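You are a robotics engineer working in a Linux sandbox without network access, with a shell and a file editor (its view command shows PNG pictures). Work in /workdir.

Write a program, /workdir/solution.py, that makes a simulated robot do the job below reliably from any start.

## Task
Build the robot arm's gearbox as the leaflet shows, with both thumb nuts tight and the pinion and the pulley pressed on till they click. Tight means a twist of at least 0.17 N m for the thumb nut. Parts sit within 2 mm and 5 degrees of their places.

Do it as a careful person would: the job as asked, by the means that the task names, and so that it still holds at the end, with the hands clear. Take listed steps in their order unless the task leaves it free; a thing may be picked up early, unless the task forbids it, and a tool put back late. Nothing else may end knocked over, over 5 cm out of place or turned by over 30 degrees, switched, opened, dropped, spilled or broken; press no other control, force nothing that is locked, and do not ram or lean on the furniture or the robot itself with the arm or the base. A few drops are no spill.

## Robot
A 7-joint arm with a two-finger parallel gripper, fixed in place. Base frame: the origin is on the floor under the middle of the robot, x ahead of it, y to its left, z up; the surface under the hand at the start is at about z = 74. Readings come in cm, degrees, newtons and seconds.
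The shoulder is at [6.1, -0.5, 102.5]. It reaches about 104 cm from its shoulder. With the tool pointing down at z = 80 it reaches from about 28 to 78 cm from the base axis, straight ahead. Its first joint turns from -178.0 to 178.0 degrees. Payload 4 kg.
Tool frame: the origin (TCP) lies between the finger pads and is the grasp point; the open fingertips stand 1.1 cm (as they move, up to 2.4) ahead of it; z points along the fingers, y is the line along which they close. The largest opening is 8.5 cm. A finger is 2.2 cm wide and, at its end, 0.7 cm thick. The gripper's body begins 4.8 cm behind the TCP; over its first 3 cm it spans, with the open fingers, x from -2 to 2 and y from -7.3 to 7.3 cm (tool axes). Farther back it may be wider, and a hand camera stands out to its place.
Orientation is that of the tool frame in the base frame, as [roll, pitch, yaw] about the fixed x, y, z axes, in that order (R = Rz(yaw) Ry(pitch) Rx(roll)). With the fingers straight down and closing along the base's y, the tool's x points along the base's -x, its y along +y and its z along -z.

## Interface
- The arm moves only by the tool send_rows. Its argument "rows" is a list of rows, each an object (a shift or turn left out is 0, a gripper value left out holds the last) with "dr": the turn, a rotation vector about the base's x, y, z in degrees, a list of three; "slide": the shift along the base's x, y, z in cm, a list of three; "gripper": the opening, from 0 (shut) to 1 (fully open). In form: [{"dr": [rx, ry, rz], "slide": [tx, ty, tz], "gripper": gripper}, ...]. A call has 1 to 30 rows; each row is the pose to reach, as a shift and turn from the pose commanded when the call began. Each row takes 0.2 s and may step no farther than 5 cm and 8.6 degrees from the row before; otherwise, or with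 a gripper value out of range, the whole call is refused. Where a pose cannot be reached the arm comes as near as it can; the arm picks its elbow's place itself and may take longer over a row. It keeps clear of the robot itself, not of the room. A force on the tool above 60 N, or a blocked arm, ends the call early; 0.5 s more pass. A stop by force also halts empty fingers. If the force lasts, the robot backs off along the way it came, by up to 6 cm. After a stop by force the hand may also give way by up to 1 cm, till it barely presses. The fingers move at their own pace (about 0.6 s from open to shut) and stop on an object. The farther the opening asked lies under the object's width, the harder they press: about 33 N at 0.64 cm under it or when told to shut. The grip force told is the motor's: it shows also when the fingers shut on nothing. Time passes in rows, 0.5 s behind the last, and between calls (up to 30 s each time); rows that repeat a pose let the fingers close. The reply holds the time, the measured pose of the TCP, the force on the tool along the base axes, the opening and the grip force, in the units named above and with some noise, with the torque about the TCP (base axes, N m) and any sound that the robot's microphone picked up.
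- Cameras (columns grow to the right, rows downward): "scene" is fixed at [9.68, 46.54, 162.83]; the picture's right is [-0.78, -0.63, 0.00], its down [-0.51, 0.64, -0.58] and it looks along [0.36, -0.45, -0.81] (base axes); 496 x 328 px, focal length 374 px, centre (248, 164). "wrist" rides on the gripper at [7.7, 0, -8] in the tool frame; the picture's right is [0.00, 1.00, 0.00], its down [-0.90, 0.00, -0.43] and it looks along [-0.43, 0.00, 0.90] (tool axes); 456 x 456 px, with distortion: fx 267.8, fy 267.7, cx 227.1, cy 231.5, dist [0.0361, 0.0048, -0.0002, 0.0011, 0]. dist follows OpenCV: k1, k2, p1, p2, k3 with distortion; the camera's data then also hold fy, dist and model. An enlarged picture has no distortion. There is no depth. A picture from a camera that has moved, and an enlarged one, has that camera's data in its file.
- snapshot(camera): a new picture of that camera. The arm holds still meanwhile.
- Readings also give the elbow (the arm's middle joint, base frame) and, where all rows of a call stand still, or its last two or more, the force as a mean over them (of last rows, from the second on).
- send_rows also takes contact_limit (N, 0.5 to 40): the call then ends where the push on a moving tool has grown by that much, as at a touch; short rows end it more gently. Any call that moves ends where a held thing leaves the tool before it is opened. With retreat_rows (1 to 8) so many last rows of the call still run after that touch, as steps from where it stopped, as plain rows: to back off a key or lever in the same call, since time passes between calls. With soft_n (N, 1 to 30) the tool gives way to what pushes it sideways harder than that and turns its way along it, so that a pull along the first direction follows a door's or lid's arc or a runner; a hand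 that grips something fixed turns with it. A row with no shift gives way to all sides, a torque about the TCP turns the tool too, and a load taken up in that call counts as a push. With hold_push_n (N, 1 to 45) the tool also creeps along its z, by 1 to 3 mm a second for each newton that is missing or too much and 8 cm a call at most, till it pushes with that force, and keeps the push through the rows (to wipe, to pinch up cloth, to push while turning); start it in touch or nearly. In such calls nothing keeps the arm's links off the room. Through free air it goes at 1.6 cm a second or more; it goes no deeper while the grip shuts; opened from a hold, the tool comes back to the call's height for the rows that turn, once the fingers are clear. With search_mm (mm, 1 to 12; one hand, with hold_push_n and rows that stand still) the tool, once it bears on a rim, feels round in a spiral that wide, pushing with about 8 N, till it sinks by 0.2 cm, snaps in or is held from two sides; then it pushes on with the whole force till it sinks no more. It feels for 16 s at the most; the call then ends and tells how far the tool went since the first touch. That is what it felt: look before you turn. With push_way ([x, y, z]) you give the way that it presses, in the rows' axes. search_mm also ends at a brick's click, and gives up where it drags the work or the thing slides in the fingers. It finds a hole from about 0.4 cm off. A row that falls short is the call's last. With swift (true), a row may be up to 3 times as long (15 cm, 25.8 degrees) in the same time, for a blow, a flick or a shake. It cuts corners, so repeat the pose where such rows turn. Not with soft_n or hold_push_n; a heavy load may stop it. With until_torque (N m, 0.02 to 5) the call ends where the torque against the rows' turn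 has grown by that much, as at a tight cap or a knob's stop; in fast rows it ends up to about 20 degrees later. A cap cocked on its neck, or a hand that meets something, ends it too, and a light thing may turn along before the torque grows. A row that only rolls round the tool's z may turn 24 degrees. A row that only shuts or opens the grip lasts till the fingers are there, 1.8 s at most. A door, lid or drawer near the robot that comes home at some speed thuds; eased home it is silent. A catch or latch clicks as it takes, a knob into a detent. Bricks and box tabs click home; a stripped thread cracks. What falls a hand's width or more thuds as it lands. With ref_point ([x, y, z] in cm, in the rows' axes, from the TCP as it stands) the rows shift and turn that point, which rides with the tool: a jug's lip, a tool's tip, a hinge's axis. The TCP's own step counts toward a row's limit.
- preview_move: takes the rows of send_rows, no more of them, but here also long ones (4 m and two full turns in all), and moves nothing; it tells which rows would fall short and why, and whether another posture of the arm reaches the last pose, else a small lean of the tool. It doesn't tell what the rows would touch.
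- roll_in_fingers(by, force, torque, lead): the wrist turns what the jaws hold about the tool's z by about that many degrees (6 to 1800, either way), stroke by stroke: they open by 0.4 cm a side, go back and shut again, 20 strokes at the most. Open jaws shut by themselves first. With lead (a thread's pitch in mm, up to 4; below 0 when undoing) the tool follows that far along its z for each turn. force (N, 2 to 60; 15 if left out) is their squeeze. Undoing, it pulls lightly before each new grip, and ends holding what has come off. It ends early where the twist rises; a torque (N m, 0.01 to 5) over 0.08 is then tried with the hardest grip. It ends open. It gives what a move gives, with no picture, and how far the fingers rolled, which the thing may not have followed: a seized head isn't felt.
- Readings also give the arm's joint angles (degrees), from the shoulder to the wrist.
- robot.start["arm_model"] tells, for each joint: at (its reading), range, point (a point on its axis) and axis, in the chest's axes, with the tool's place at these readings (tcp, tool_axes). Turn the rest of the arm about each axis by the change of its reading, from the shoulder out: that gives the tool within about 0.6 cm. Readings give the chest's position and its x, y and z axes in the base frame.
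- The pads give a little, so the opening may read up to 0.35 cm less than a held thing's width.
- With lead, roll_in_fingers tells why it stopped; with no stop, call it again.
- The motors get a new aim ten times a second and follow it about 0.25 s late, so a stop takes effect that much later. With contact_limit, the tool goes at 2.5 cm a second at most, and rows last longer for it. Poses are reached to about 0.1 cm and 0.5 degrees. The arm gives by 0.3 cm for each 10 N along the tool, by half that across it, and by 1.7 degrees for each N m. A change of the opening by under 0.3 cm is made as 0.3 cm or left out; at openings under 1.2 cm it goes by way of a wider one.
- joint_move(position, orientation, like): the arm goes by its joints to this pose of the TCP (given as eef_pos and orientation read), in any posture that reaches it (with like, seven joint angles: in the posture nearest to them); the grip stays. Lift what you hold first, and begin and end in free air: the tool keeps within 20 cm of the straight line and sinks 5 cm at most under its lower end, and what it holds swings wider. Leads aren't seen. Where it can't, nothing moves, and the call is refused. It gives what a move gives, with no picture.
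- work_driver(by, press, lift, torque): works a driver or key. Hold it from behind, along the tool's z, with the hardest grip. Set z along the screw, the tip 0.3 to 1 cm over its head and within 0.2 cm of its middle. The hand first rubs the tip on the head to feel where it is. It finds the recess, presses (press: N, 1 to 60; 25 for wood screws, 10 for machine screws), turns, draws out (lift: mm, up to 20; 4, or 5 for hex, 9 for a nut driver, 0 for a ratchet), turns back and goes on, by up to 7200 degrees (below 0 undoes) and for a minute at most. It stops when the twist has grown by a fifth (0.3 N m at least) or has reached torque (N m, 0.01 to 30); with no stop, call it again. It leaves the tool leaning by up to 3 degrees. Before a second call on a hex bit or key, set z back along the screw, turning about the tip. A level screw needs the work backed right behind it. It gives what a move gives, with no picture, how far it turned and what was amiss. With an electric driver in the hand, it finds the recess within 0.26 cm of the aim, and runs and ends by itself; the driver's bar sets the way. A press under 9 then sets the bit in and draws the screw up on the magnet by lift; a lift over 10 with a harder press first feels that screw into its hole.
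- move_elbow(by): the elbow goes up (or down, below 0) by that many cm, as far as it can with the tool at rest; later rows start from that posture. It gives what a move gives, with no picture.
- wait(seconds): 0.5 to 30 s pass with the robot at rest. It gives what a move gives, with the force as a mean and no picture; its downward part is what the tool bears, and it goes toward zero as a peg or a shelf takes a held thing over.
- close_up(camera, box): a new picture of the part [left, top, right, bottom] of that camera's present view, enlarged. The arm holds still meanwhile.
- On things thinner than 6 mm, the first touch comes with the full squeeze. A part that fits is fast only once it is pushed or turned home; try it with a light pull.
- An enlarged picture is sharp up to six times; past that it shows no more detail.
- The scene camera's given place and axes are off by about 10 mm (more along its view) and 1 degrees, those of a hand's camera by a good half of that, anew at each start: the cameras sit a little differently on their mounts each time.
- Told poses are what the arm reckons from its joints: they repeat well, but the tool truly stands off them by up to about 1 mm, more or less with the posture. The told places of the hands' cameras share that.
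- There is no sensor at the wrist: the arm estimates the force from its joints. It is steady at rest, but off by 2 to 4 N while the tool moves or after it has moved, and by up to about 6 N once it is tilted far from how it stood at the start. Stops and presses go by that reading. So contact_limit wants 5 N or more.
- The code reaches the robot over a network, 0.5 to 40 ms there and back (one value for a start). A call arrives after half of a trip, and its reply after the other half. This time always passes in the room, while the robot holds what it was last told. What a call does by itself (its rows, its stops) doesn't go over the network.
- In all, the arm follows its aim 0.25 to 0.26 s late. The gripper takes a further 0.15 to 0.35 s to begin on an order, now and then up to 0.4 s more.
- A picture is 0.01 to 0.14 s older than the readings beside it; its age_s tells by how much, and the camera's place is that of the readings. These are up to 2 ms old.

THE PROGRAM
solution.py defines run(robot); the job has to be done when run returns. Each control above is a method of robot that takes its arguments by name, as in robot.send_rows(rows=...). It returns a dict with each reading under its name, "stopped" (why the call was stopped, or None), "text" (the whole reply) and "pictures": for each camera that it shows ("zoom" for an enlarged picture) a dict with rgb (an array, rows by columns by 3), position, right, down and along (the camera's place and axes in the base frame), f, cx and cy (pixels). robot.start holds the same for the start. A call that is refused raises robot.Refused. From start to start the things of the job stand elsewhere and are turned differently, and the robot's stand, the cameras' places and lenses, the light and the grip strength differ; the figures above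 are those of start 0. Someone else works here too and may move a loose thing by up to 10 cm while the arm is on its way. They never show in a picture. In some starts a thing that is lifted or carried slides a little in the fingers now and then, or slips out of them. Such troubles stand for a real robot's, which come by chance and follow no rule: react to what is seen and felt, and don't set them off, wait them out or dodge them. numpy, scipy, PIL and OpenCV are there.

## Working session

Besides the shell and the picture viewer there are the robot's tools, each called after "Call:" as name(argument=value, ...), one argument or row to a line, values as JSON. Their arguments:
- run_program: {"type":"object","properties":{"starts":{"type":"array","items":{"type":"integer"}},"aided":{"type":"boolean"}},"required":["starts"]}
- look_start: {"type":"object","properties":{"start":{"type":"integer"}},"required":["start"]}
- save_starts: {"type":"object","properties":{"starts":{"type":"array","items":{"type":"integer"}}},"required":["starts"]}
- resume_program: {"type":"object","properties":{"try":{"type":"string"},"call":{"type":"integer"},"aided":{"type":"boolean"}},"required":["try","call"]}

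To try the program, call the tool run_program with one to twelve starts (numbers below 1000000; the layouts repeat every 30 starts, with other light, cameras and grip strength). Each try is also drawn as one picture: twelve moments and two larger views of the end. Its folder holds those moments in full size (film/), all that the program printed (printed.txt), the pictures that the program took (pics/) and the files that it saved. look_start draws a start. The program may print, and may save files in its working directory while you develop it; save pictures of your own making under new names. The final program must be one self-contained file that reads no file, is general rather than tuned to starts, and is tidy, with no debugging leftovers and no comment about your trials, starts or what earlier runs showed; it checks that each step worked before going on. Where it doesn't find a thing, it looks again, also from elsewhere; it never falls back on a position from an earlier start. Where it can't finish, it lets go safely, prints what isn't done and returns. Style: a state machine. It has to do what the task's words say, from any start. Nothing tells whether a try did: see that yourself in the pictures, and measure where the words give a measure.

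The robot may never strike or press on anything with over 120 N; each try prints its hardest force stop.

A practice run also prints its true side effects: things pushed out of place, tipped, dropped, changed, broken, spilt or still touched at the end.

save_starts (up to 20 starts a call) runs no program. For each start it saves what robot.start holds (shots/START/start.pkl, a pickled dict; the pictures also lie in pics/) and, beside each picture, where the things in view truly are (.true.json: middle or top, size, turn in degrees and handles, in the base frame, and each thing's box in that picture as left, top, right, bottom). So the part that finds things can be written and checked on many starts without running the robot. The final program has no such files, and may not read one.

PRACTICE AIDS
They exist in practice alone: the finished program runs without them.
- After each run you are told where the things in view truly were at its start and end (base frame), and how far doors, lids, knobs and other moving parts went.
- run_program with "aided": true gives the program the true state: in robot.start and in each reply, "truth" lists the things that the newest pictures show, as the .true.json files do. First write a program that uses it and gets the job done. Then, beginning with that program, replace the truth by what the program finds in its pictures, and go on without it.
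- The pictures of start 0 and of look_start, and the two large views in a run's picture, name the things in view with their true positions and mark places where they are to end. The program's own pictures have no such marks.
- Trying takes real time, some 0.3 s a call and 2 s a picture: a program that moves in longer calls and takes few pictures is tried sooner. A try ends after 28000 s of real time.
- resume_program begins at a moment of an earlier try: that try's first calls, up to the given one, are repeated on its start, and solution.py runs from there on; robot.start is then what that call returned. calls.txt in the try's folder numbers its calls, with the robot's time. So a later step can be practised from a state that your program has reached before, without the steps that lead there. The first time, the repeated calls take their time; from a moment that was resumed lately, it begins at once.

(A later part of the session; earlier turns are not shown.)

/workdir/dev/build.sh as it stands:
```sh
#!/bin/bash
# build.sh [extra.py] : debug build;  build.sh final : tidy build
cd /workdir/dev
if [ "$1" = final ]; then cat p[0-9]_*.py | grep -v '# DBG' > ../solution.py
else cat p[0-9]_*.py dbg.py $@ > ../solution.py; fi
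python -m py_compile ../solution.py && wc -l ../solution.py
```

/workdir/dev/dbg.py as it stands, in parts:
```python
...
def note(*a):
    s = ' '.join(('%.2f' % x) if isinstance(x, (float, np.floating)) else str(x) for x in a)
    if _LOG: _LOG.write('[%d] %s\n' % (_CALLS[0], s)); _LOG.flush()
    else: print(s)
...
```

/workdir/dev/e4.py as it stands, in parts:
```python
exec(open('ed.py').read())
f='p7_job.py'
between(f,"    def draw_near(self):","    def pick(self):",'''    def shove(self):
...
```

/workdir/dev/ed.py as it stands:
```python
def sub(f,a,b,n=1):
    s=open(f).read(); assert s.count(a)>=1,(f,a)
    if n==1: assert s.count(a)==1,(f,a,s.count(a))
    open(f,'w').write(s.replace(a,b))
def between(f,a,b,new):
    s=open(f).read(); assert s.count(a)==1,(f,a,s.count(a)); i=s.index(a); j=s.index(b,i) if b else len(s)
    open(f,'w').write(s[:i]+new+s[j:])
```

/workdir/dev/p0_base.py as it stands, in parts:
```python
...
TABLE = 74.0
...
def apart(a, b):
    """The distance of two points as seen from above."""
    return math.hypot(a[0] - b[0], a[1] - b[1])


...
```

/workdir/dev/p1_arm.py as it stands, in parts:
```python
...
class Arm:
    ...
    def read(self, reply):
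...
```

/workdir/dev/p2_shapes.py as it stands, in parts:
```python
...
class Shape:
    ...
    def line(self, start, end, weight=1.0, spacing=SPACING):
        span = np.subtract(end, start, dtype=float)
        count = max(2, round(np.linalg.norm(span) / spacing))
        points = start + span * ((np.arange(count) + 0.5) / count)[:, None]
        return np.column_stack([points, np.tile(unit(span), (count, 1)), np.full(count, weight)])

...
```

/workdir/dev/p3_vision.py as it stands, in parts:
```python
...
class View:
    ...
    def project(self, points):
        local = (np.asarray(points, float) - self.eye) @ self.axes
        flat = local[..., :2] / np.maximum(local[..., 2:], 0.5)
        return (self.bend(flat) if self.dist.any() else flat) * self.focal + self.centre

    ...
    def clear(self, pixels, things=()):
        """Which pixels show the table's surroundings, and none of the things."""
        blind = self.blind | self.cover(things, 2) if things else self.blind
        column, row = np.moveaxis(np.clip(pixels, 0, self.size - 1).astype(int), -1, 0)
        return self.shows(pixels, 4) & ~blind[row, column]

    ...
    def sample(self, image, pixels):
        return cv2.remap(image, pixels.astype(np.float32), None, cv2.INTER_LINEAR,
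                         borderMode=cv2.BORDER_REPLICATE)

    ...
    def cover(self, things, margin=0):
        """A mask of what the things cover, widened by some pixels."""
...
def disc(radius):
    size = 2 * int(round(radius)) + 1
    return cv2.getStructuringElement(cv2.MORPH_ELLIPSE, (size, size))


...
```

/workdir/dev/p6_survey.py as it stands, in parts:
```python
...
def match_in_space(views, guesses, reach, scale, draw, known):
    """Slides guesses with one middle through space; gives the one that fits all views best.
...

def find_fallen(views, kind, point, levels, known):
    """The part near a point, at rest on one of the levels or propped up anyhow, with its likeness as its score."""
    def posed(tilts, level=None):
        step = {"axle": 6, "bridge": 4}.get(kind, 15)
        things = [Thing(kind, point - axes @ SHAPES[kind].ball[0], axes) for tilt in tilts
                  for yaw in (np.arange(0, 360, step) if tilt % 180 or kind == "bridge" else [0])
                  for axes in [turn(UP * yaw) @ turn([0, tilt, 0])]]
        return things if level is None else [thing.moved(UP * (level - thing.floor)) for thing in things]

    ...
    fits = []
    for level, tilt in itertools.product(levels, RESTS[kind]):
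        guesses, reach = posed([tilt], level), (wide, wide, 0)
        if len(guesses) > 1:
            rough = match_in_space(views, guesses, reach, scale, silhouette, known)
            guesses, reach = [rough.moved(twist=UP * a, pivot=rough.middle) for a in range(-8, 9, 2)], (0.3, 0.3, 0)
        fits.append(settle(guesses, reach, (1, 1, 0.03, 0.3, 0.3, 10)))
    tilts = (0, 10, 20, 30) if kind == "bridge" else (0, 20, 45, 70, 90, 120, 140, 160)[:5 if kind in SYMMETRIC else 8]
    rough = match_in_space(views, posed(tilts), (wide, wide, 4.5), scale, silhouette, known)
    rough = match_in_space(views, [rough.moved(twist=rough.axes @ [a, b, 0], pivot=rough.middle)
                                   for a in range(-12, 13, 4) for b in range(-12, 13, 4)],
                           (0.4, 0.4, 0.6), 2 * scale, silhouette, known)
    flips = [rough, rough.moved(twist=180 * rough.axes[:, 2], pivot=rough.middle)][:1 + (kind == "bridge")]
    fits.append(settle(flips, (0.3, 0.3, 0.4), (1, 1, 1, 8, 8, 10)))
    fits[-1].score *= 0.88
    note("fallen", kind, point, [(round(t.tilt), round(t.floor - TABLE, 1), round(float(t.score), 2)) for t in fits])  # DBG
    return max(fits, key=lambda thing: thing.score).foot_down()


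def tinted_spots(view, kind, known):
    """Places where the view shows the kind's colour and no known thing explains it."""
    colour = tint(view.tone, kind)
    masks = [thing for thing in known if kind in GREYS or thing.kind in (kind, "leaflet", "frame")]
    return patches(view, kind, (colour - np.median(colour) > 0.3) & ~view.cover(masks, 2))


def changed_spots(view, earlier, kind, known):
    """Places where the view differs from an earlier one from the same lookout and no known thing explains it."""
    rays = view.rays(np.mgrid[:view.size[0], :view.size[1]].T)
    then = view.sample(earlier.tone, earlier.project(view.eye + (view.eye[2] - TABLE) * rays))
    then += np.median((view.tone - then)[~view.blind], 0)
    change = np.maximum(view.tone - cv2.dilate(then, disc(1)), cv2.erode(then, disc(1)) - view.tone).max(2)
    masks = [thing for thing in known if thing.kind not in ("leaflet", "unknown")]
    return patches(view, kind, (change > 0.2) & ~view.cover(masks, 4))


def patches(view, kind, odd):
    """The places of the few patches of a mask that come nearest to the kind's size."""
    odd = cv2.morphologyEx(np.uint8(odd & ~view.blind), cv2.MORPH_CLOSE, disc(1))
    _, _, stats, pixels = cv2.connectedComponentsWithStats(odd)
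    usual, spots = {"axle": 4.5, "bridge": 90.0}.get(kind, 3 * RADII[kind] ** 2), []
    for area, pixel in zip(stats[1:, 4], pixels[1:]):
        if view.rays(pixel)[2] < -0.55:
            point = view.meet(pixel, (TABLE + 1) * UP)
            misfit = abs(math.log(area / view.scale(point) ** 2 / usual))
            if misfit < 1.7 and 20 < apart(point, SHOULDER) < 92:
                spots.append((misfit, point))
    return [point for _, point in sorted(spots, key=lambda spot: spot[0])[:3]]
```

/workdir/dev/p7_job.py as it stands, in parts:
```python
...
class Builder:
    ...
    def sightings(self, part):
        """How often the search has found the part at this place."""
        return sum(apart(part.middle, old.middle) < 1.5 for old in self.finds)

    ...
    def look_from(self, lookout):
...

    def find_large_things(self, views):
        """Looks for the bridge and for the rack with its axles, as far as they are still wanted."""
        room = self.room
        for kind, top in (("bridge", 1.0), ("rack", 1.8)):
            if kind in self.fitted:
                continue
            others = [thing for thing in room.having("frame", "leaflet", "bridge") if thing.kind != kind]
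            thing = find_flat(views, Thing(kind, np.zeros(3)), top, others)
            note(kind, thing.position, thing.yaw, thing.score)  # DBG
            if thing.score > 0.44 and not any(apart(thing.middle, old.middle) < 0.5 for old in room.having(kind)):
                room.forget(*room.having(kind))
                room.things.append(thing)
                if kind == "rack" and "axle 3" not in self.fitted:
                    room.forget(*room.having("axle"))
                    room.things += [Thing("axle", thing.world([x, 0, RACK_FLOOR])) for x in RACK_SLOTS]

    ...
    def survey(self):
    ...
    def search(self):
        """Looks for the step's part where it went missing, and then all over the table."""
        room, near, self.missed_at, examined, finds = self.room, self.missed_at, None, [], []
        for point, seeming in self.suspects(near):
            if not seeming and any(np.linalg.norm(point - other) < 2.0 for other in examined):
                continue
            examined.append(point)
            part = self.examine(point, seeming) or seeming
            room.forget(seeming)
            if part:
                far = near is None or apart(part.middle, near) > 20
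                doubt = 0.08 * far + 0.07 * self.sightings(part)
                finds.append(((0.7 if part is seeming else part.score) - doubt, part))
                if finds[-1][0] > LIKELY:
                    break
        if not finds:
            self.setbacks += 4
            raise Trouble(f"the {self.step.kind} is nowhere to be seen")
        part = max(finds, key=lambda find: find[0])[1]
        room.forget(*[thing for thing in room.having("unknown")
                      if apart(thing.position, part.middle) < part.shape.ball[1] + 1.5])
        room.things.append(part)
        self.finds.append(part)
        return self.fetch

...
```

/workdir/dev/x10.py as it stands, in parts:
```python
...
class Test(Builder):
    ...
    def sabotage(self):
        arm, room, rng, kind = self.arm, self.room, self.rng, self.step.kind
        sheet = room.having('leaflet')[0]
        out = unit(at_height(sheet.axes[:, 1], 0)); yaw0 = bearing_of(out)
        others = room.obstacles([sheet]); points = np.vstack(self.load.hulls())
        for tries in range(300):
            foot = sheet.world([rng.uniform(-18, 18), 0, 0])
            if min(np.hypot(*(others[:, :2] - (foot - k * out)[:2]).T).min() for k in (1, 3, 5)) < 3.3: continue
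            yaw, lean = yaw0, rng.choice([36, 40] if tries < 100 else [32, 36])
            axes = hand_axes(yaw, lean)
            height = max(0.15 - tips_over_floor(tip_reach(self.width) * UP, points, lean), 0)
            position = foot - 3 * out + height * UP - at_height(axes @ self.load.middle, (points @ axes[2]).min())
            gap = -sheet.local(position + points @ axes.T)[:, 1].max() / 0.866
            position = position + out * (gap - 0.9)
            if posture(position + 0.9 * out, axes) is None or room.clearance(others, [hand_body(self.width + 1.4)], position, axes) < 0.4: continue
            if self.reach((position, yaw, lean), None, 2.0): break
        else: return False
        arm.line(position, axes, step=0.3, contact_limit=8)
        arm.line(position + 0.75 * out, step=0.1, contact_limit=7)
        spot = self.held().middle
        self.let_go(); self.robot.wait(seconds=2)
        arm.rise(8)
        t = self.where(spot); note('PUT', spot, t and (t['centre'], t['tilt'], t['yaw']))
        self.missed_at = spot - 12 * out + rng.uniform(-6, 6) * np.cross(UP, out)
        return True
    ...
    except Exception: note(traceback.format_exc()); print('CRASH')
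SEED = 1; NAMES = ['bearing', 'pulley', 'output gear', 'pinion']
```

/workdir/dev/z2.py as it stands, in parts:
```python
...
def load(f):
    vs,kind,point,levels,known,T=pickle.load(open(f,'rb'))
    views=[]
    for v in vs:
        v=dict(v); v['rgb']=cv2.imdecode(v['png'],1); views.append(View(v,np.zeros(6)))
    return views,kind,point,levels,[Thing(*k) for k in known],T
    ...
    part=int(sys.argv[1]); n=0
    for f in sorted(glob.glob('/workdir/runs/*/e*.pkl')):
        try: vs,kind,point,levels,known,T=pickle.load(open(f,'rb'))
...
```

```bash
cd /workdir/dev; cat > z7.py <<'EOF'
part_=int(sys.argv[1]) if 'sys' in globals() else None
EOF
cat > z7.py <<'EOF'
__name__='x'
exec(open('/workdir/dev/z2.py').read())
src=open('/workdir/dev/p6_survey.py').read()
a=src.index('def find_fallen'); b=src.index('def tinted_spots')
new=src[a:b].replace('def find_fallen','def find_fallen2')
new=new.replace("(wide, wide, 4.5), scale, silhouette, known)","(wide, wide, 4.5), scale, line_drawing, known)")
new=new.replace("(0.4, 0.4, 0.6), 2 * scale, silhouette, known)","(0.4, 0.4, 0.6), 2 * scale, line_drawing, known)")
exec(new)
part=int(sys.argv[1]); n=0; t0=time.time()
files=[]
for f in sorted(glob.glob('/workdir/runs/*/e*.pkl')):
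    try: vs,kind,point,levels,known,T=pickle.load(open(f,'rb'))
    except Exception: continue
    if kind!='bearing': continue
    d=min([apart(t['centre'],point) for t in T]+[99])
    files.append((d>3.5,f))
for k,(neg,f) in enumerate(sorted(files)):
    if k%2!=part: continue
    views,kind,point,levels,known,T=load(f)
    known=[k for k in known if k.kind!='leaflet']
    lv=[l for l in levels if abs(l+1-point[2])<2.5]
    out=[]
    for fn in (find_fallen,find_fallen2):
        t=time.time(); p=fn(views,kind,point,lv,known)
        d=min([np.linalg.norm(np.array(t['centre'])-p.middle) for t in T]+[99])
        out.append('%5.2f tilt %3.0f d %5.2f %.0fs'%(p.score,p.tilt,d,time.time()-t))
    print('NEG' if neg else 'POS',f.split('runs/')[1],' | '.join(out),[t['tilt'] for t in T if apart(t['centre'],point)<3.5],flush=True)
print('done',len(files))
EOF
(timeout 570 python z7.py 0 > /tmp/z7_0.txt &  timeout 570 python z7.py 1 > /tmp/z7_1.txt; wait); sort -r /tmp/z7_0.txt /tmp/z7_1.txt | awk '$1!="NEG" || $3>0.5 || $10>0.5'; cat /tmp/z7_[01].txt | wc -l
```

```text
POS 044_start9/e085.pkl  1.00 tilt   0 d  0.11 2s |  1.00 tilt   0 d  0.11 3s [0]
POS 044_start27/e338.pkl  0.35 tilt   0 d  1.19 2s |  0.89 tilt  53 d  0.06 3s [53]
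POS 044_start27/e093.pkl  0.39 tilt   0 d  1.22 2s |  0.89 tilt  53 d  0.05 3s [53]
POS 044_start21/e219.pkl  0.34 tilt  89 d  0.55 2s |  0.81 tilt  57 d  0.04 3s [56]
POS 044_start21/e102.pkl  0.34 tilt   0 d  1.25 2s |  0.84 tilt  57 d  0.03 3s [56]
POS 044_start12/e391.pkl  0.35 tilt   0 d  1.18 2s |  0.81 tilt  54 d  0.08 3s [54]
POS 044_start12/e378.pkl  0.37 tilt   0 d  1.03 2s |  0.80 tilt  53 d  0.09 3s [54]
POS 044_start12/e175.pkl  0.34 tilt   0 d  1.15 2s |  0.79 tilt  54 d  0.08 3s [54]
POS 044_start12/e162.pkl  0.37 tilt   0 d  1.05 2s |  0.81 tilt  53 d  0.07 3s [54]
POS 043_start27/e080.pkl  0.92 tilt   0 d  0.07 2s |  0.92 tilt   0 d  0.07 3s [0]
POS 043_start21/e144.pkl  0.94 tilt   0 d  0.09 2s |  0.94 tilt   0 d  0.09 3s [0]
POS 043_start21/e125.pkl  0.90 tilt   0 d  0.09 2s |  0.90 tilt   0 d  0.09 3s [0]
POS 043_start21/e105.pkl  0.95 tilt   0 d  0.06 2s |  0.95 tilt   0 d  0.06 3s [0]
POS 043_start21/e086.pkl  0.92 tilt   0 d  0.02 2s |  0.92 tilt   0 d  0.02 3s [0]
POS 043_start12/e103.pkl  0.97 tilt   0 d  0.20 2s |  0.97 tilt   0 d  0.20 3s [0]
POS 043_start12/e084.pkl  1.03 tilt   0 d  0.10 2s |  1.03 tilt   0 d  0.10 3s [0]
POS 039_start9/e743.pkl  0.92 tilt   1 d  0.16 2s |  0.92 tilt   1 d  0.16 3s [0]
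POS 039_start9/e722.pkl  1.00 tilt   0 d  0.10 2s |  1.00 tilt   0 d  0.10 3s [0]
POS 039_start27/e425.pkl  0.94 tilt   0 d  0.03 3s |  0.94 tilt   0 d  0.03 4s [180]
POS 039_start27/e404.pkl  0.92 tilt   0 d  0.03 2s |  0.92 tilt   0 d  0.03 3s [0]
POS 039_start2/e612.pkl  0.97 tilt   0 d  0.08 2s |  0.97 tilt   0 d  0.08 3s [0]
POS 039_start12/e1049.pkl  1.10 tilt   0 d  0.07 2s |  1.10 tilt   0 d  0.07 3s [0]
POS 036_start42/e846.pkl  0.23 tilt  73 d  7.46 6s |  0.42 tilt  87 d  7.27 6s [180]
POS 036_start42/e817.pkl  0.33 tilt  87 d  8.15 6s |  0.39 tilt  87 d  9.24 6s [180]
POS 036_start42/e704.pkl  0.22 tilt  89 d 12.17 6s |  0.40 tilt  88 d  7.52 6s [180]
POS 036_start42/e676.pkl  0.28 tilt  89 d  8.05 5s |  0.40 tilt  87 d  7.83 6s [180]
POS 036_start42/e440.pkl  0.47 tilt  90 d  8.14 5s |  0.47 tilt  90 d  8.14 6s [180]
POS 036_start42/e433.pkl  0.27 tilt  73 d  7.74 6s |  0.41 tilt  87 d  7.40 6s [180]
POS 030_start48/e494.pkl  0.84 tilt   0 d  0.11 4s |  0.84 tilt   0 d  0.11 4s [0]
POS 030_start48/e472.pkl  0.96 tilt   0 d  0.07 4s |  0.96 tilt   0 d  0.07 4s [0]
POS 030_start48/e454.pkl  0.95 tilt   0 d  0.12 3s |  0.95 tilt   0 d  0.12 4s [0]
POS 030_start38/e400.pkl  0.97 tilt   0 d  0.14 2s |  0.97 tilt   0 d  0.14 3s [0]
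POS 029_start68/e1073.pkl  0.93 tilt   0 d  0.05 6s |  0.93 tilt   0 d  0.05 6s [0]
POS 029_start68/e1066.pkl  0.55 tilt   2 d  0.05 6s |  0.76 tilt   0 d  0.06 6s [0]
POS 029_start65/e640.pkl  0.80 tilt  44 d  0.10 5s |  0.83 tilt  44 d  0.10 6s [43]
POS 029_start65/e633.pkl  0.10 tilt  90 d  5.28 5s |  0.73 tilt  43 d  0.12 6s [43]
POS 029_start65/e609.pkl  1.04 tilt   0 d  0.13 2s |  1.04 tilt   0 d  0.13 3s [0]
NEG 044_start27/e398.pkl  0.56 tilt  74 d 30.55 3s |  0.33 tilt  85 d 38.50 4s []
NEG 044_start27/e282.pkl  0.51 tilt  89 d 62.73 2s |  0.51 tilt  89 d 62.73 2s []
NEG 044_start27/e257.pkl  0.78 tilt  88 d 39.01 2s |  0.78 tilt  88 d 39.01 2s []
NEG 044_start27/e162.pkl  0.52 tilt  74 d 30.95 3s |  0.31 tilt  75 d 28.97 4s []
NEG 044_start27/e147.pkl  0.41 tilt  79 d 25.56 4s |  0.56 tilt  77 d 27.25 4s []
NEG 044_start21/e173.pkl  0.52 tilt  82 d 32.27 3s |  0.30 tilt  83 d 35.48 4s []
NEG 044_start21/e128.pkl  0.54 tilt  89 d 23.17 2s |  0.54 tilt  89 d 23.17 3s []
NEG 044_start12/e444.pkl  0.57 tilt  78 d 27.32 4s |  0.64 tilt  80 d 28.56 4s []
NEG 044_start12/e311.pkl  0.80 tilt  89 d 22.08 2s |  0.80 tilt  89 d 22.08 2s []
NEG 044_start12/e229.pkl  0.53 tilt  80 d 27.52 3s |  0.56 tilt  81 d 28.66 4s []
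NEG 044_start12/e111.pkl  0.55 tilt  90 d 21.92 2s |  0.55 tilt  90 d 21.96 3s []
NEG 044_start12/e095.pkl  0.83 tilt  89 d 22.06 2s |  0.83 tilt  89 d 22.06 2s []
149
```

```bash
cd /workdir/dev; python - <<'EOF'
exec(open('ed.py').read())
f='p6_survey.py'
sub(f,'''    rough = match_in_space(views, posed(tilts), (wide, wide, 4.5), scale, silhouette, known)
''','''    draw = line_drawing if kind == "bearing" else silhouette
    rough = match_in_space(views, posed(tilts), (wide, wide, 4.5), scale, draw, known)
''')
sub(f,"(0.4, 0.4, 0.6), 2 * scale, silhouette, known)","(0.4, 0.4, 0.6), 2 * scale, draw, known)")
between(f,"def changed_spots(","def patches(",'''def changes(view, earlier):
    """A mask of where the view differs from an earlier one from the same lookout."""
    rays = view.rays(np.mgrid[:view.size[0], :view.size[1]].T)
    then = view.sample(earlier.tone, earlier.project(view.eye + (view.eye[2] - TABLE) * rays))
    then += np.median((view.tone - then)[~view.blind], 0)
    return np.maximum(view.tone - cv2.dilate(then, disc(1)), cv2.erode(then, disc(1)) - view.tone).max(2) > 0.2


def changed_spots(view, earlier, kind, known):
    """Places where the view has changed and no known thing, there or gone, explains it."""
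    masks = [thing for thing in known if thing.kind not in ("leaflet", "unknown")]
    return patches(view, kind, changes(view, earlier) & ~view.cover(masks, 4))


''')
f='p7_job.py'
sub(f,'''    def find_large_things(self, views):
''','''    def unchanged(self, part):
        """Whether the place of a find looks as it did in the survey."""
        for lookout, earlier in self.first_views.items():
            if earlier.clear(earlier.project(part.middle), [self.gearbox]):
                view = self.look_from(lookout)
                inside = view.cover([part])
                note("unchanged", part.middle, changes(view, earlier)[inside].sum(), inside.sum())  # DBG
                return changes(view, earlier)[inside].sum() < 0.05 * inside.sum()
        return False

    def find_large_things(self, views):
''')
sub(f,'''                doubt = 0.08 * far + 0.07 * self.sightings(part)
''','''                doubt = 0.07 * self.sightings(part) + (0.08 + 0.2 * self.unchanged(part) if far else 0)
''')
s=open('x10.py').read()
s=s.replace("arm.line(position + 0.75 * out, step=0.1, contact_limit=7)","arm.line(position + 0.55 * out, step=0.1, contact_limit=7)")
s=s.replace("spot - 12 * out","spot - rng.choice([12, 24]) * out")
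s=s.replace("SEED = 1; NAMES = ['bearing', 'pulley', 'output gear', 'pinion']","SEED = 1; NAMES = ['bearing', 'gear on axle 1', 'thumb nut 1', 'bearing']")
open('x10.py','w').write(s)
EOF
sed -n '/^def tinted_spots/,$p' p6_survey.py; ./build.sh x10.py
```

```text
def tinted_spots(view, kind, known):
    """Places where the view shows the kind's colour and no known thing explains it."""
    colour = tint(view.tone, kind)
    masks = [thing for thing in known if kind in GREYS or thing.kind in (kind, "leaflet", "frame")]
    return patches(view, kind, (colour - np.median(colour) > 0.3) & ~view.cover(masks, 2))


def changes(view, earlier):
    """A mask of where the view differs from an earlier one from the same lookout."""
    rays = view.rays(np.mgrid[:view.size[0], :view.size[1]].T)
    then = view.sample(earlier.tone, earlier.project(view.eye + (view.eye[2] - TABLE) * rays))
    then += np.median((view.tone - then)[~view.blind], 0)
    return np.maximum(view.tone - cv2.dilate(then, disc(1)), cv2.erode(then, disc(1)) - view.tone).max(2) > 0.2


def changed_spots(view, earlier, kind, known):
    """Places where the view has changed and no known thing, there or gone, explains it."""
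    masks = [thing for thing in known if thing.kind not in ("leaflet", "unknown")]
    return patches(view, kind, changes(view, earlier) & ~view.cover(masks, 4))


def patches(view, kind, odd):
    """The places of the few patches of a mask that come nearest to the kind's size."""
    odd = cv2.morphologyEx(np.uint8(odd & ~view.blind), cv2.MORPH_CLOSE, disc(1))
    _, _, stats, pixels = cv2.connectedComponentsWithStats(odd)
    usual, spots = {"axle": 4.5, "bridge": 90.0}.get(kind, 3 * RADII[kind] ** 2), []
    for area, pixel in zip(stats[1:, 4], pixels[1:]):
        if view.rays(pixel)[2] < -0.55:
            point = view.meet(pixel, (TABLE + 1) * UP)
            misfit = abs(math.log(area / view.scale(point) ** 2 / usual))
            if misfit < 1.7 and 20 < apart(point, SHOULDER) < 92:
                spots.append((misfit, point))
    return [point for _, point in sorted(spots, key=lambda spot: spot[0])[:3]]
2334 ../solution.py
```

Call:
run_program(
  starts=[21,12,27,2],
  aided=true,
)

```text
start 21: the program ran to its end; ended at 758 s after 430 calls; force stops 0; side effects: none; picture: runs/045_start21/film.png
truly, at the start (base frame, cm): gearbox frame middle [57.5, 3.0, 80.0], turned -90.0 degrees; steel axle middle [49.6, -16.5, 77.3], turned -107.0 degrees; steel axle middle [48.3, -20.7, 77.3], turned -107.0 degrees; steel axle middle [47.0, -24.9, 77.3], turned -107.0 degrees; double gear middle [47.1, -5.3, 75.1], turned -86.0 degrees; double gear middle [49.7, 33.4, 75.1], turned 125.0 degrees; output gear middle [36.1, 26.6, 76.0], turned 43.0 degrees; short spacer middle [67.1, -16.0, 74.6], turned 45.0 degrees; short spacer middle [65.8, -20.9, 74.6], turned 120.0 degrees; long spacer middle [71.0, -6.8, 75.2], turned 149.0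 degrees; pillar middle [65.4, -5.0, 75.8], turned -23.0 degrees; pillar middle [73.1, -23.4, 75.8], turned -162.0 degrees; gearbox bridge middle [69.4, 10.1, 74.5], turned 84.0 degrees; ball bearing middle [81.1, 32.9, 74.5], turned -82.0 degrees; motor pinion middle [74.4, 26.9, 74.7], turned -127.0 degrees; thumb nut middle [74.4, -28.0, 74.7], turned -25.0 degrees
truly, at the end (base frame, cm): gearbox frame middle [57.5, 3.0, 80.0], turned -90.0 degrees; steel axle middle [49.6, -16.5, 77.3], turned -107.0 degrees; steel axle middle [48.3, -20.7, 77.3], turned -107.0 degrees; steel axle middle [47.0, -24.9, 77.3], turned -107.0 degrees; double gear middle [60.4, 34.0, 75.1], turned -113.0 degrees; double gear middle [49.7, 33.4, 75.1], turned 125.0 degrees; output gear middle [36.1, 26.6, 76.0], turned 43.0 degrees; short spacer middle [67.1, -16.0, 74.6], turned 45.0 degrees; short spacer middle [65.8, -20.9, 74.6], turned 120.0 degrees; long spacer middle [71.0, -6.8, 75.2], turned 149.0 degrees; pillar middle [65.4, -5.0, 75.8], turned -23.0 degrees; pillar middle [73.1, -23.4, 75.8], turned -162.0 degrees; gearbox bridge middle [69.4, 10.1, 74.5], turned 84.0 degrees; ball bearing middle [61.8, 24.9, 74.5], turned 144.0 degrees; motor pinion middle [74.4, 26.9, 74.7], turned -127.0 degrees; thumb nut middle [74.4, -28.0, 74.7], turned -25.0 degrees
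bearing: sabotage
gear on axle 1: the fingers missed the double gear
gear on axle 1: sabotage
thumb nut 1: sabotage
bearing: sabotage
Not done: pinion, axle 1, axle 2, axle 3, gear on axle 1, spacer on axle 2, spacer on axle 3, gear on axle 2, spacer on axle 1, output gear, pillar 1, pillar 2, bridge, thumb nut 1, thumb nut 2, bearing, pulley

start 12: the program ran to its end; ended at 790 s after 446 calls; force stops 0; side effects: none; picture: runs/045_start12/film.png
truly, at the start (base frame, cm): gearbox frame middle [55.1, 5.2, 80.0], turned 176.0 degrees; steel axle middle [49.3, -11.1, 77.3], turned -76.0 degrees; steel axle middle [50.4, -15.4, 77.3], turned -76.0 degrees; steel axle middle [51.5, -19.7, 77.3], turned -76.0 degrees; double gear middle [49.1, 37.1, 75.1], turned -49.0 degrees; double gear middle [49.4, 15.4, 75.1], turned -1.0 degrees; output gear middle [73.1, 6.5, 76.0], turned -165.0 degrees; short spacer middle [42.3, -20.1, 74.6], turned -153.0 degrees; short spacer middle [64.4, -13.4, 74.6], turned -72.0 degrees; long spacer middle [64.8, -3.4, 75.2], turned 170.0 degrees; pillar middle [70.9, -3.3, 75.8], turned 108.0 degrees; pillar middle [65.0, -23.3, 75.8], turned 54.0 degrees; gearbox bridge middle [69.1, 18.0, 74.5], turned 0.0 degrees; ball bearing middle [76.6, 32.9, 74.5], turned 3.0 degrees; motor pinion middle [55.3, 23.4, 74.7], turned -36.0 degrees; thumb nut middle [64.0, -18.4, 74.7], turned -136.0 degrees
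truly, at the end (base frame, cm): gearbox frame middle [55.1, 5.2, 80.0], turned 176.0 degrees; steel axle middle [49.3, -11.1, 77.3], turned -76.0 degrees; steel axle middle [50.4, -15.4, 77.3], turned -76.0 degrees; steel axle middle [51.5, -19.7, 77.3], turned -76.0 degrees; double gear middle [50.6, 37.3, 75.1], turned -33.0 degrees; double gear middle [36.8, 45.8, 75.1], turned 104.0 degrees; output gear middle [73.1, 6.5, 76.0], turned -165.0 degrees; short spacer middle [42.3, -20.1, 74.6], turned -153.0 degrees; short spacer middle [64.4, -13.4, 74.6], turned -72.0 degrees; long spacer middle [64.8, -3.4, 75.2], turned 170.0 degrees; pillar middle [70.9, -3.3, 75.8], turned 108.0 degrees; pillar middle [65.0, -23.3, 75.8], turned 54.0 degrees; gearbox bridge middle [69.1, 18.0, 74.5], turned 0.0 degrees; ball bearing middle [47.7, 26.0, 74.5], turned -115.0 degrees; motor pinion middle [55.3, 23.4, 74.7], turned -36.0 degrees; thumb nut middle [60.4, 34.0, 74.7], turned 176.0 degrees
bearing: sabotage
gear on axle 1: sabotage
thumb nut 1: sabotage
bearing: sabotage
Not done: pinion, axle 1, axle 2, axle 3, gear on axle 1, spacer on axle 2, spacer on axle 3, gear on axle 2, spacer on axle 1, output gear, pillar 1, pillar 2, bridge, thumb nut 1, thumb nut 2, bearing, pulley

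start 27: the program ran to its end; ended at 992 s after 515 calls; force stops 0; side effects: none; picture: runs/045_start27/film.png
truly, at the start (base frame, cm): gearbox frame middle [57.5, 3.0, 80.0], turned -90.0 degrees; steel axle middle [52.6, -13.5, 77.3], turned -89.0 degrees; steel axle middle [52.7, -17.9, 77.3], turned -89.0 degrees; steel axle middle [52.7, -22.3, 77.3], turned -89.0 degrees; double gear middle [46.5, 7.6, 75.1], turned -99.0 degrees; double gear middle [53.7, 30.5, 75.1], turned -91.0 degrees; output gear middle [82.5, 29.3, 76.0], turned 153.0 degrees; short spacer middle [67.3, -13.2, 74.6], turned 55.0 degrees; short spacer middle [64.1, -24.0, 74.6], turned 40.0 degrees; long spacer middle [47.8, -2.6, 75.2], turned -166.0 degrees; pillar middle [72.5, -22.9, 75.8], turned -107.0 degrees; pillar middle [68.6, -1.8, 75.8], turned -14.0 degrees; gearbox bridge middle [75.1, -2.5, 74.5], turned 87.0 degrees; ball bearing middle [71.5, 19.1, 74.5], turned 35.0 degrees; motor pinion middle [40.4, 13.8, 74.7], turned 80.0 degrees; thumb nut middle [59.3, -26.7, 74.7], turned 31.0 degrees
truly, at the end (base frame, cm): gearbox frame middle [57.5, 3.0, 80.0], turned -90.0 degrees; steel axle middle [52.6, -13.5, 77.3], turned -89.0 degrees; steel axle middle [52.7, -17.9, 77.3], turned -89.0 degrees; steel axle middle [52.7, -22.3, 77.3], turned -89.0 degrees; double gear middle [82.7, 18.1, 76.6], turned -170.0 degrees; double gear middle [53.7, 30.5, 75.1], turned -91.0 degrees; short spacer middle [65.5, -20.0, 74.6], turned 58.0 degrees; short spacer middle [64.1, -24.0, 74.6], turned 40.0 degrees; long spacer middle [47.8, -2.6, 75.2], turned -166.0 degrees; pillar middle [72.5, -22.9, 75.8], turned -107.0 degrees; gearbox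 bridge middle [75.1, -2.5, 74.5], turned 87.0 degrees; ball bearing middle [57.9, -37.6, 74.5], turned 66.0 degrees; motor pinion middle [40.4, 13.8, 74.7], turned 80.0 degrees; thumb nut middle [59.3, -26.7, 74.7], turned 31.0 degrees; thumb nut middle [61.9, -16.0, 74.7], turned 96.0 degrees; belt pulley middle [74.2, 12.5, 74.7], turned -22.0 degrees
bearing: sabotage
gear on axle 1: sabotage
gear on axle 1: the fingers missed the double gear
gear on axle 1: the double gear is nowhere to be seen
thumb nut 1: sabotage
bearing: sabotage
Not done: pinion, axle 1, axle 2, axle 3, gear on axle 1, spacer on axle 2, spacer on axle 3, gear on axle 2, spacer on axle 1, output gear, pillar 1, pillar 2, bridge, thumb nut 1, thumb nut 2, bearing, pulley

start 2: the program ran to its end; ended at 709 s after 403 calls; force stops 0; side effects: none; picture: runs/045_start2/film.png
truly, at the start (base frame, cm): gearbox frame middle [43.4, 35.0, 80.0], turned 172.0 degrees; steel axle middle [48.4, 15.4, 77.3], turned -79.0 degrees; steel axle middle [49.3, 11.1, 77.3], turned -79.0 degrees; steel axle middle [50.2, 6.8, 77.3], turned -79.0 degrees; double gear middle [73.1, 38.5, 75.1], turned 7.0 degrees; double gear middle [51.9, 54.3, 75.1], turned -137.0 degrees; output gear middle [45.9, 24.1, 76.0], turned 59.0 degrees; short spacer middle [37.0, 25.0, 74.6], turned 87.0 degrees; long spacer middle [30.7, 11.3, 75.2], turned 55.0 degrees; pillar middle [63.3, 20.7, 75.8], turned -13.0 degrees; pillar middle [59.6, 27.6, 75.8], turned 85.0 degrees; gearbox bridge middle [65.3, 35.8, 74.5], turned -89.0 degrees; ball bearing middle [41.2, 49.7, 74.5], turned -25.0 degrees; motor pinion middle [55.8, 63.3, 74.7], turned 25.0 degrees; thumb nut middle [63.3, 4.8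, 74.7], turned -57.0 degrees; thumb nut middle [58.8, 5.8, 74.7], turned 64.0 degrees
truly, at the end (base frame, cm): gearbox frame middle [43.4, 35.0, 80.0], turned 172.0 degrees; steel axle middle [48.4, 15.4, 77.3], turned -79.0 degrees; steel axle middle [49.3, 11.1, 77.3], turned -79.0 degrees; steel axle middle [50.2, 6.8, 77.3], turned -79.0 degrees; double gear middle [49.0, 47.7, 75.1], turned 11.0 degrees; double gear middle [64.1, -4.1, 75.1], turned 68.0 degrees; output gear middle [45.9, 24.1, 76.0], turned 59.0 degrees; short spacer middle [37.0, 25.0, 74.6], turned 87.0 degrees; long spacer middle [30.7, 11.3, 75.2], turned 55.0 degrees; pillar middle [63.3, 20.7, 75.8], turned -13.0 degrees; pillar middle [59.6, 27.6, 75.8], turned 85.0 degrees; gearbox bridge middle [65.3, 35.8, 74.5], turned -89.0 degrees; ball bearing middle [65.9, 12.7, 74.5], turned 158.0 degrees; motor pinion middle [55.8, 63.3, 74.7], turned 25.0 degrees; thumb nut middle [63.3, 4.8, 74.7], turned -57.0 degrees; thumb nut middle [59.1, 15.2, 74.7], turned 62.0 degrees
bearing: sabotage
gear on axle 1: sabotage
thumb nut 1: sabotage
bearing: the bearing is not where it was
bearing: sabotage
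Not done: pinion, axle 1, axle 2, axle 3, gear on axle 1, spacer on axle 2, spacer on axle 3, gear on axle 2, spacer on axle 1, output gear, pillar 1, pillar 2, bridge, thumb nut 1, thumb nut 2, bearing, pulley
```

```bash
cd /workdir/dev; ls; ls ../runs | tail -20; for d in ../runs/045_start*; do echo == $d; grep -n -i "exception\|traceback" $d/log.txt $d/printed.txt | head; done
```

```text
V0.pkl
bak1
bak2
bak3
bak4
bak5
bak6
build.sh
c1.py
c2.py
cal.pkl
d0.py
d1.py
dbg.py
e1.py
e2.py
e3.py
e4.py
e5.py
ed.py
f1.py
f2.py
f3.py
final_v1.py
final_v2.py
g1.py
g2.py
k1.py
m1.py
mont.py
p0_base.py
p1_arm.py
p2_shapes.py
p3_vision.py
p4_eyes.py
p5_room.py
p6_survey.py
p7_job.py
sk.py
t1.py
t10.py
t11.py
t12.py
t2.py
t3.py
t4.py
t5.py
t6.py
t7.py
t8.py
t9.py
tl.py
x1.py
x10.py
x2.py
x3.py
x4.py
x5.py
x6.py
x7.py
x8.py
x9.py
xlib.py
y1.py
y2.py
y3.py
y5.py
y6.py
y7.py
y8.py
y9.py
z1.py
z2.py
z3.py
z4.py
z5.py
z6.py
z7.py
042_start84
042_start85
042_start86
042_start87
042_start88
042_start89
042_start90
042_start91
043_start12
043_start21
043_start27
043_start9
044_start12
044_start21
044_start27
044_start9
045_start12
045_start2
045_start21
045_start27
== ../runs/045_start12
== ../runs/045_start2
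== ../runs/045_start21
== ../runs/045_start27
```

```bash
cd /workdir/dev; cat build.sh; ./build.sh final; wc -l ../solution.py; md5sum ../solution.py final_v2.py; python /tmp/unused.py; awk 'length>120' ../solution.py; grep -n "DBG\|note(\|sketch(" ../solution.py
```

```text
#!/bin/bash
# build.sh [extra.py] : debug build;  build.sh final : tidy build
cd /workdir/dev
if [ "$1" = final ]; then cat p[0-9]_*.py | grep -v '# DBG' > ../solution.py
else cat p[0-9]_*.py dbg.py $@ > ../solution.py; fi
python -m py_compile ../solution.py && wc -l ../solution.py
2149 ../solution.py
2149 ../solution.py
bc6e89c7e4a2ea5b18693e45b9fc9e29  ../solution.py
8aeabdd370a8c6311dab59dfde6b60fe  final_v2.py
once __post_init__
attrs never read set()
undefined set()
```

```bash
cd /workdir/dev; cp ../solution.py final_v3.py; mkdir -p bak7; cp p[0-9]_*.py bak7/; diff final_v2.py final_v3.py
```

```text
960a961
> OFF_TABLE = 0.15
1021c1022
<     first, last = (np.maximum(0.15 - tips_over_floor(middle @ axes + shifts, points, lean), 0) for lean in leans)
---
>     first, last = (np.maximum(OFF_TABLE - tips_over_floor(middle @ axes + shifts, points, lean), 0) for lean in leans)
1031c1032,1035
<     """Ways (cost, fingertips' place, yaw, lean, width) to hold a part that stands."""
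---
>     """Ways (cost, fingertips' place, yaw, lean, width) to hold a part that stands.
> 
>     Leaning fingers would barely cover the flat bearing at its usual grip, so they take it at its foot.
>     """
1036,1037c1040,1041
<         side = math.copysign(1, lean)
<         corner = part.world([0, 0, tips]) - side * heading(yaw) * max(1.1 - abs(lean) / 35, 0.45)
---
>         side, height = math.copysign(1, lean), OFF_TABLE if lean and part.kind == "bearing" else tips
>         corner = part.world([0, 0, height]) - side * heading(yaw) * max(1.1 - abs(lean) / 35, 0.45)
1173c1177
<         height = max(0.15 - tips_over_floor(tip_reach(width) * UP, points, lean), 0)
---
>         height = max(OFF_TABLE - tips_over_floor(tip_reach(width) * UP, points, lean), 0)
1450c1454,1455
<     rough = match_in_space(views, posed(tilts), (wide, wide, 4.5), scale, silhouette, known)
---
>     draw = line_drawing if kind == "bearing" else silhouette
>     rough = match_in_space(views, posed(tilts), (wide, wide, 4.5), scale, draw, known)
1453c1458
<                            (0.4, 0.4, 0.6), 2 * scale, silhouette, known)
---
>                            (0.4, 0.4, 0.6), 2 * scale, draw, known)
1461c1466
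<     """Places where the view shows a patch of the kind's colour and size that is not explained."""
---
>     """Places where the view shows the kind's colour and no known thing explains it."""
1464,1465c1469,1489
<     odd = (colour - np.median(colour) > 0.3) & ~view.blind & ~view.cover(masks, 2)
<     _, _, stats, pixels = cv2.connectedComponentsWithStats(cv2.morphologyEx(np.uint8(odd), cv2.MORPH_CLOSE, disc(1)))
---
>     return patches(view, kind, (colour - np.median(colour) > 0.3) & ~view.cover(masks, 2))
> 
> 
> def changes(view, earlier):
>     """A mask of where the view differs from an earlier one from the same lookout."""
>     rays = view.rays(np.mgrid[:view.size[0], :view.size[1]].T)
>     then = view.sample(earlier.tone, earlier.project(view.eye + (view.eye[2] - TABLE) * rays))
>     then += np.median((view.tone - then)[~view.blind], 0)
>     return np.maximum(view.tone - cv2.dilate(then, disc(1)), cv2.erode(then, disc(1)) - view.tone).max(2) > 0.2
> 
> 
> def changed_spots(view, earlier, kind, known):
>     """Places where the view has changed and no known thing, there or gone, explains it."""
>     masks = [thing for thing in known if thing.kind not in ("leaflet", "unknown")]
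>     return patches(view, kind, changes(view, earlier) & ~view.cover(masks, 4))
> 
> 
> def patches(view, kind, odd):
>     """The places of the few patches of a mask that come nearest to the kind's size."""
>     odd = cv2.morphologyEx(np.uint8(odd & ~view.blind), cv2.MORPH_CLOSE, disc(1))
>     _, _, stats, pixels = cv2.connectedComponentsWithStats(odd)
1537a1562,1563
>         self.first_views = {}     # what each lookout showed in the survey
>         self.first_things = []    # what stood on the table then
1574c1600
<         least, most = (-24, 48) if self.step.kind == "axle" else (-12, 12)
---
>         least, most = {"axle": (-24, 48), "bearing": (-6, 6)}.get(self.step.kind, (-12, 12))
1681c1707,1710
<             yield from [(point, None) for point in tinted_spots(view, kind, known)]
---
>             spots = tinted_spots(view, kind, known)
>             if lookout in self.first_views:
>                 spots = changed_spots(view, self.first_views[lookout], kind, known + self.first_things) + spots
>             yield from [(point, None) for point in spots]
1688a1718,1726
>     def unchanged(self, part):
>         """Whether the place of a find looks as it did in the survey."""
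>         for lookout, earlier in self.first_views.items():
>             if earlier.clear(earlier.project(part.middle), [self.gearbox]):
>                 view = self.look_from(lookout)
>                 inside = view.cover([part])
>                 return changes(view, earlier)[inside].sum() < 0.05 * inside.sum()
>         return False
> 
1795c1833,1835
<             self.take_stock(self.look_from(lookout))
---
>             self.first_views[lookout] = self.look_from(lookout)
>             self.take_stock(self.first_views[lookout])
>         self.first_things = list(room.things)
1829c1869
<                 doubt = 0.08 * far + 0.07 * self.sightings(part)
---
>                 doubt = 0.07 * self.sightings(part) + (0.08 + 0.2 * self.unchanged(part) if far else 0)
```

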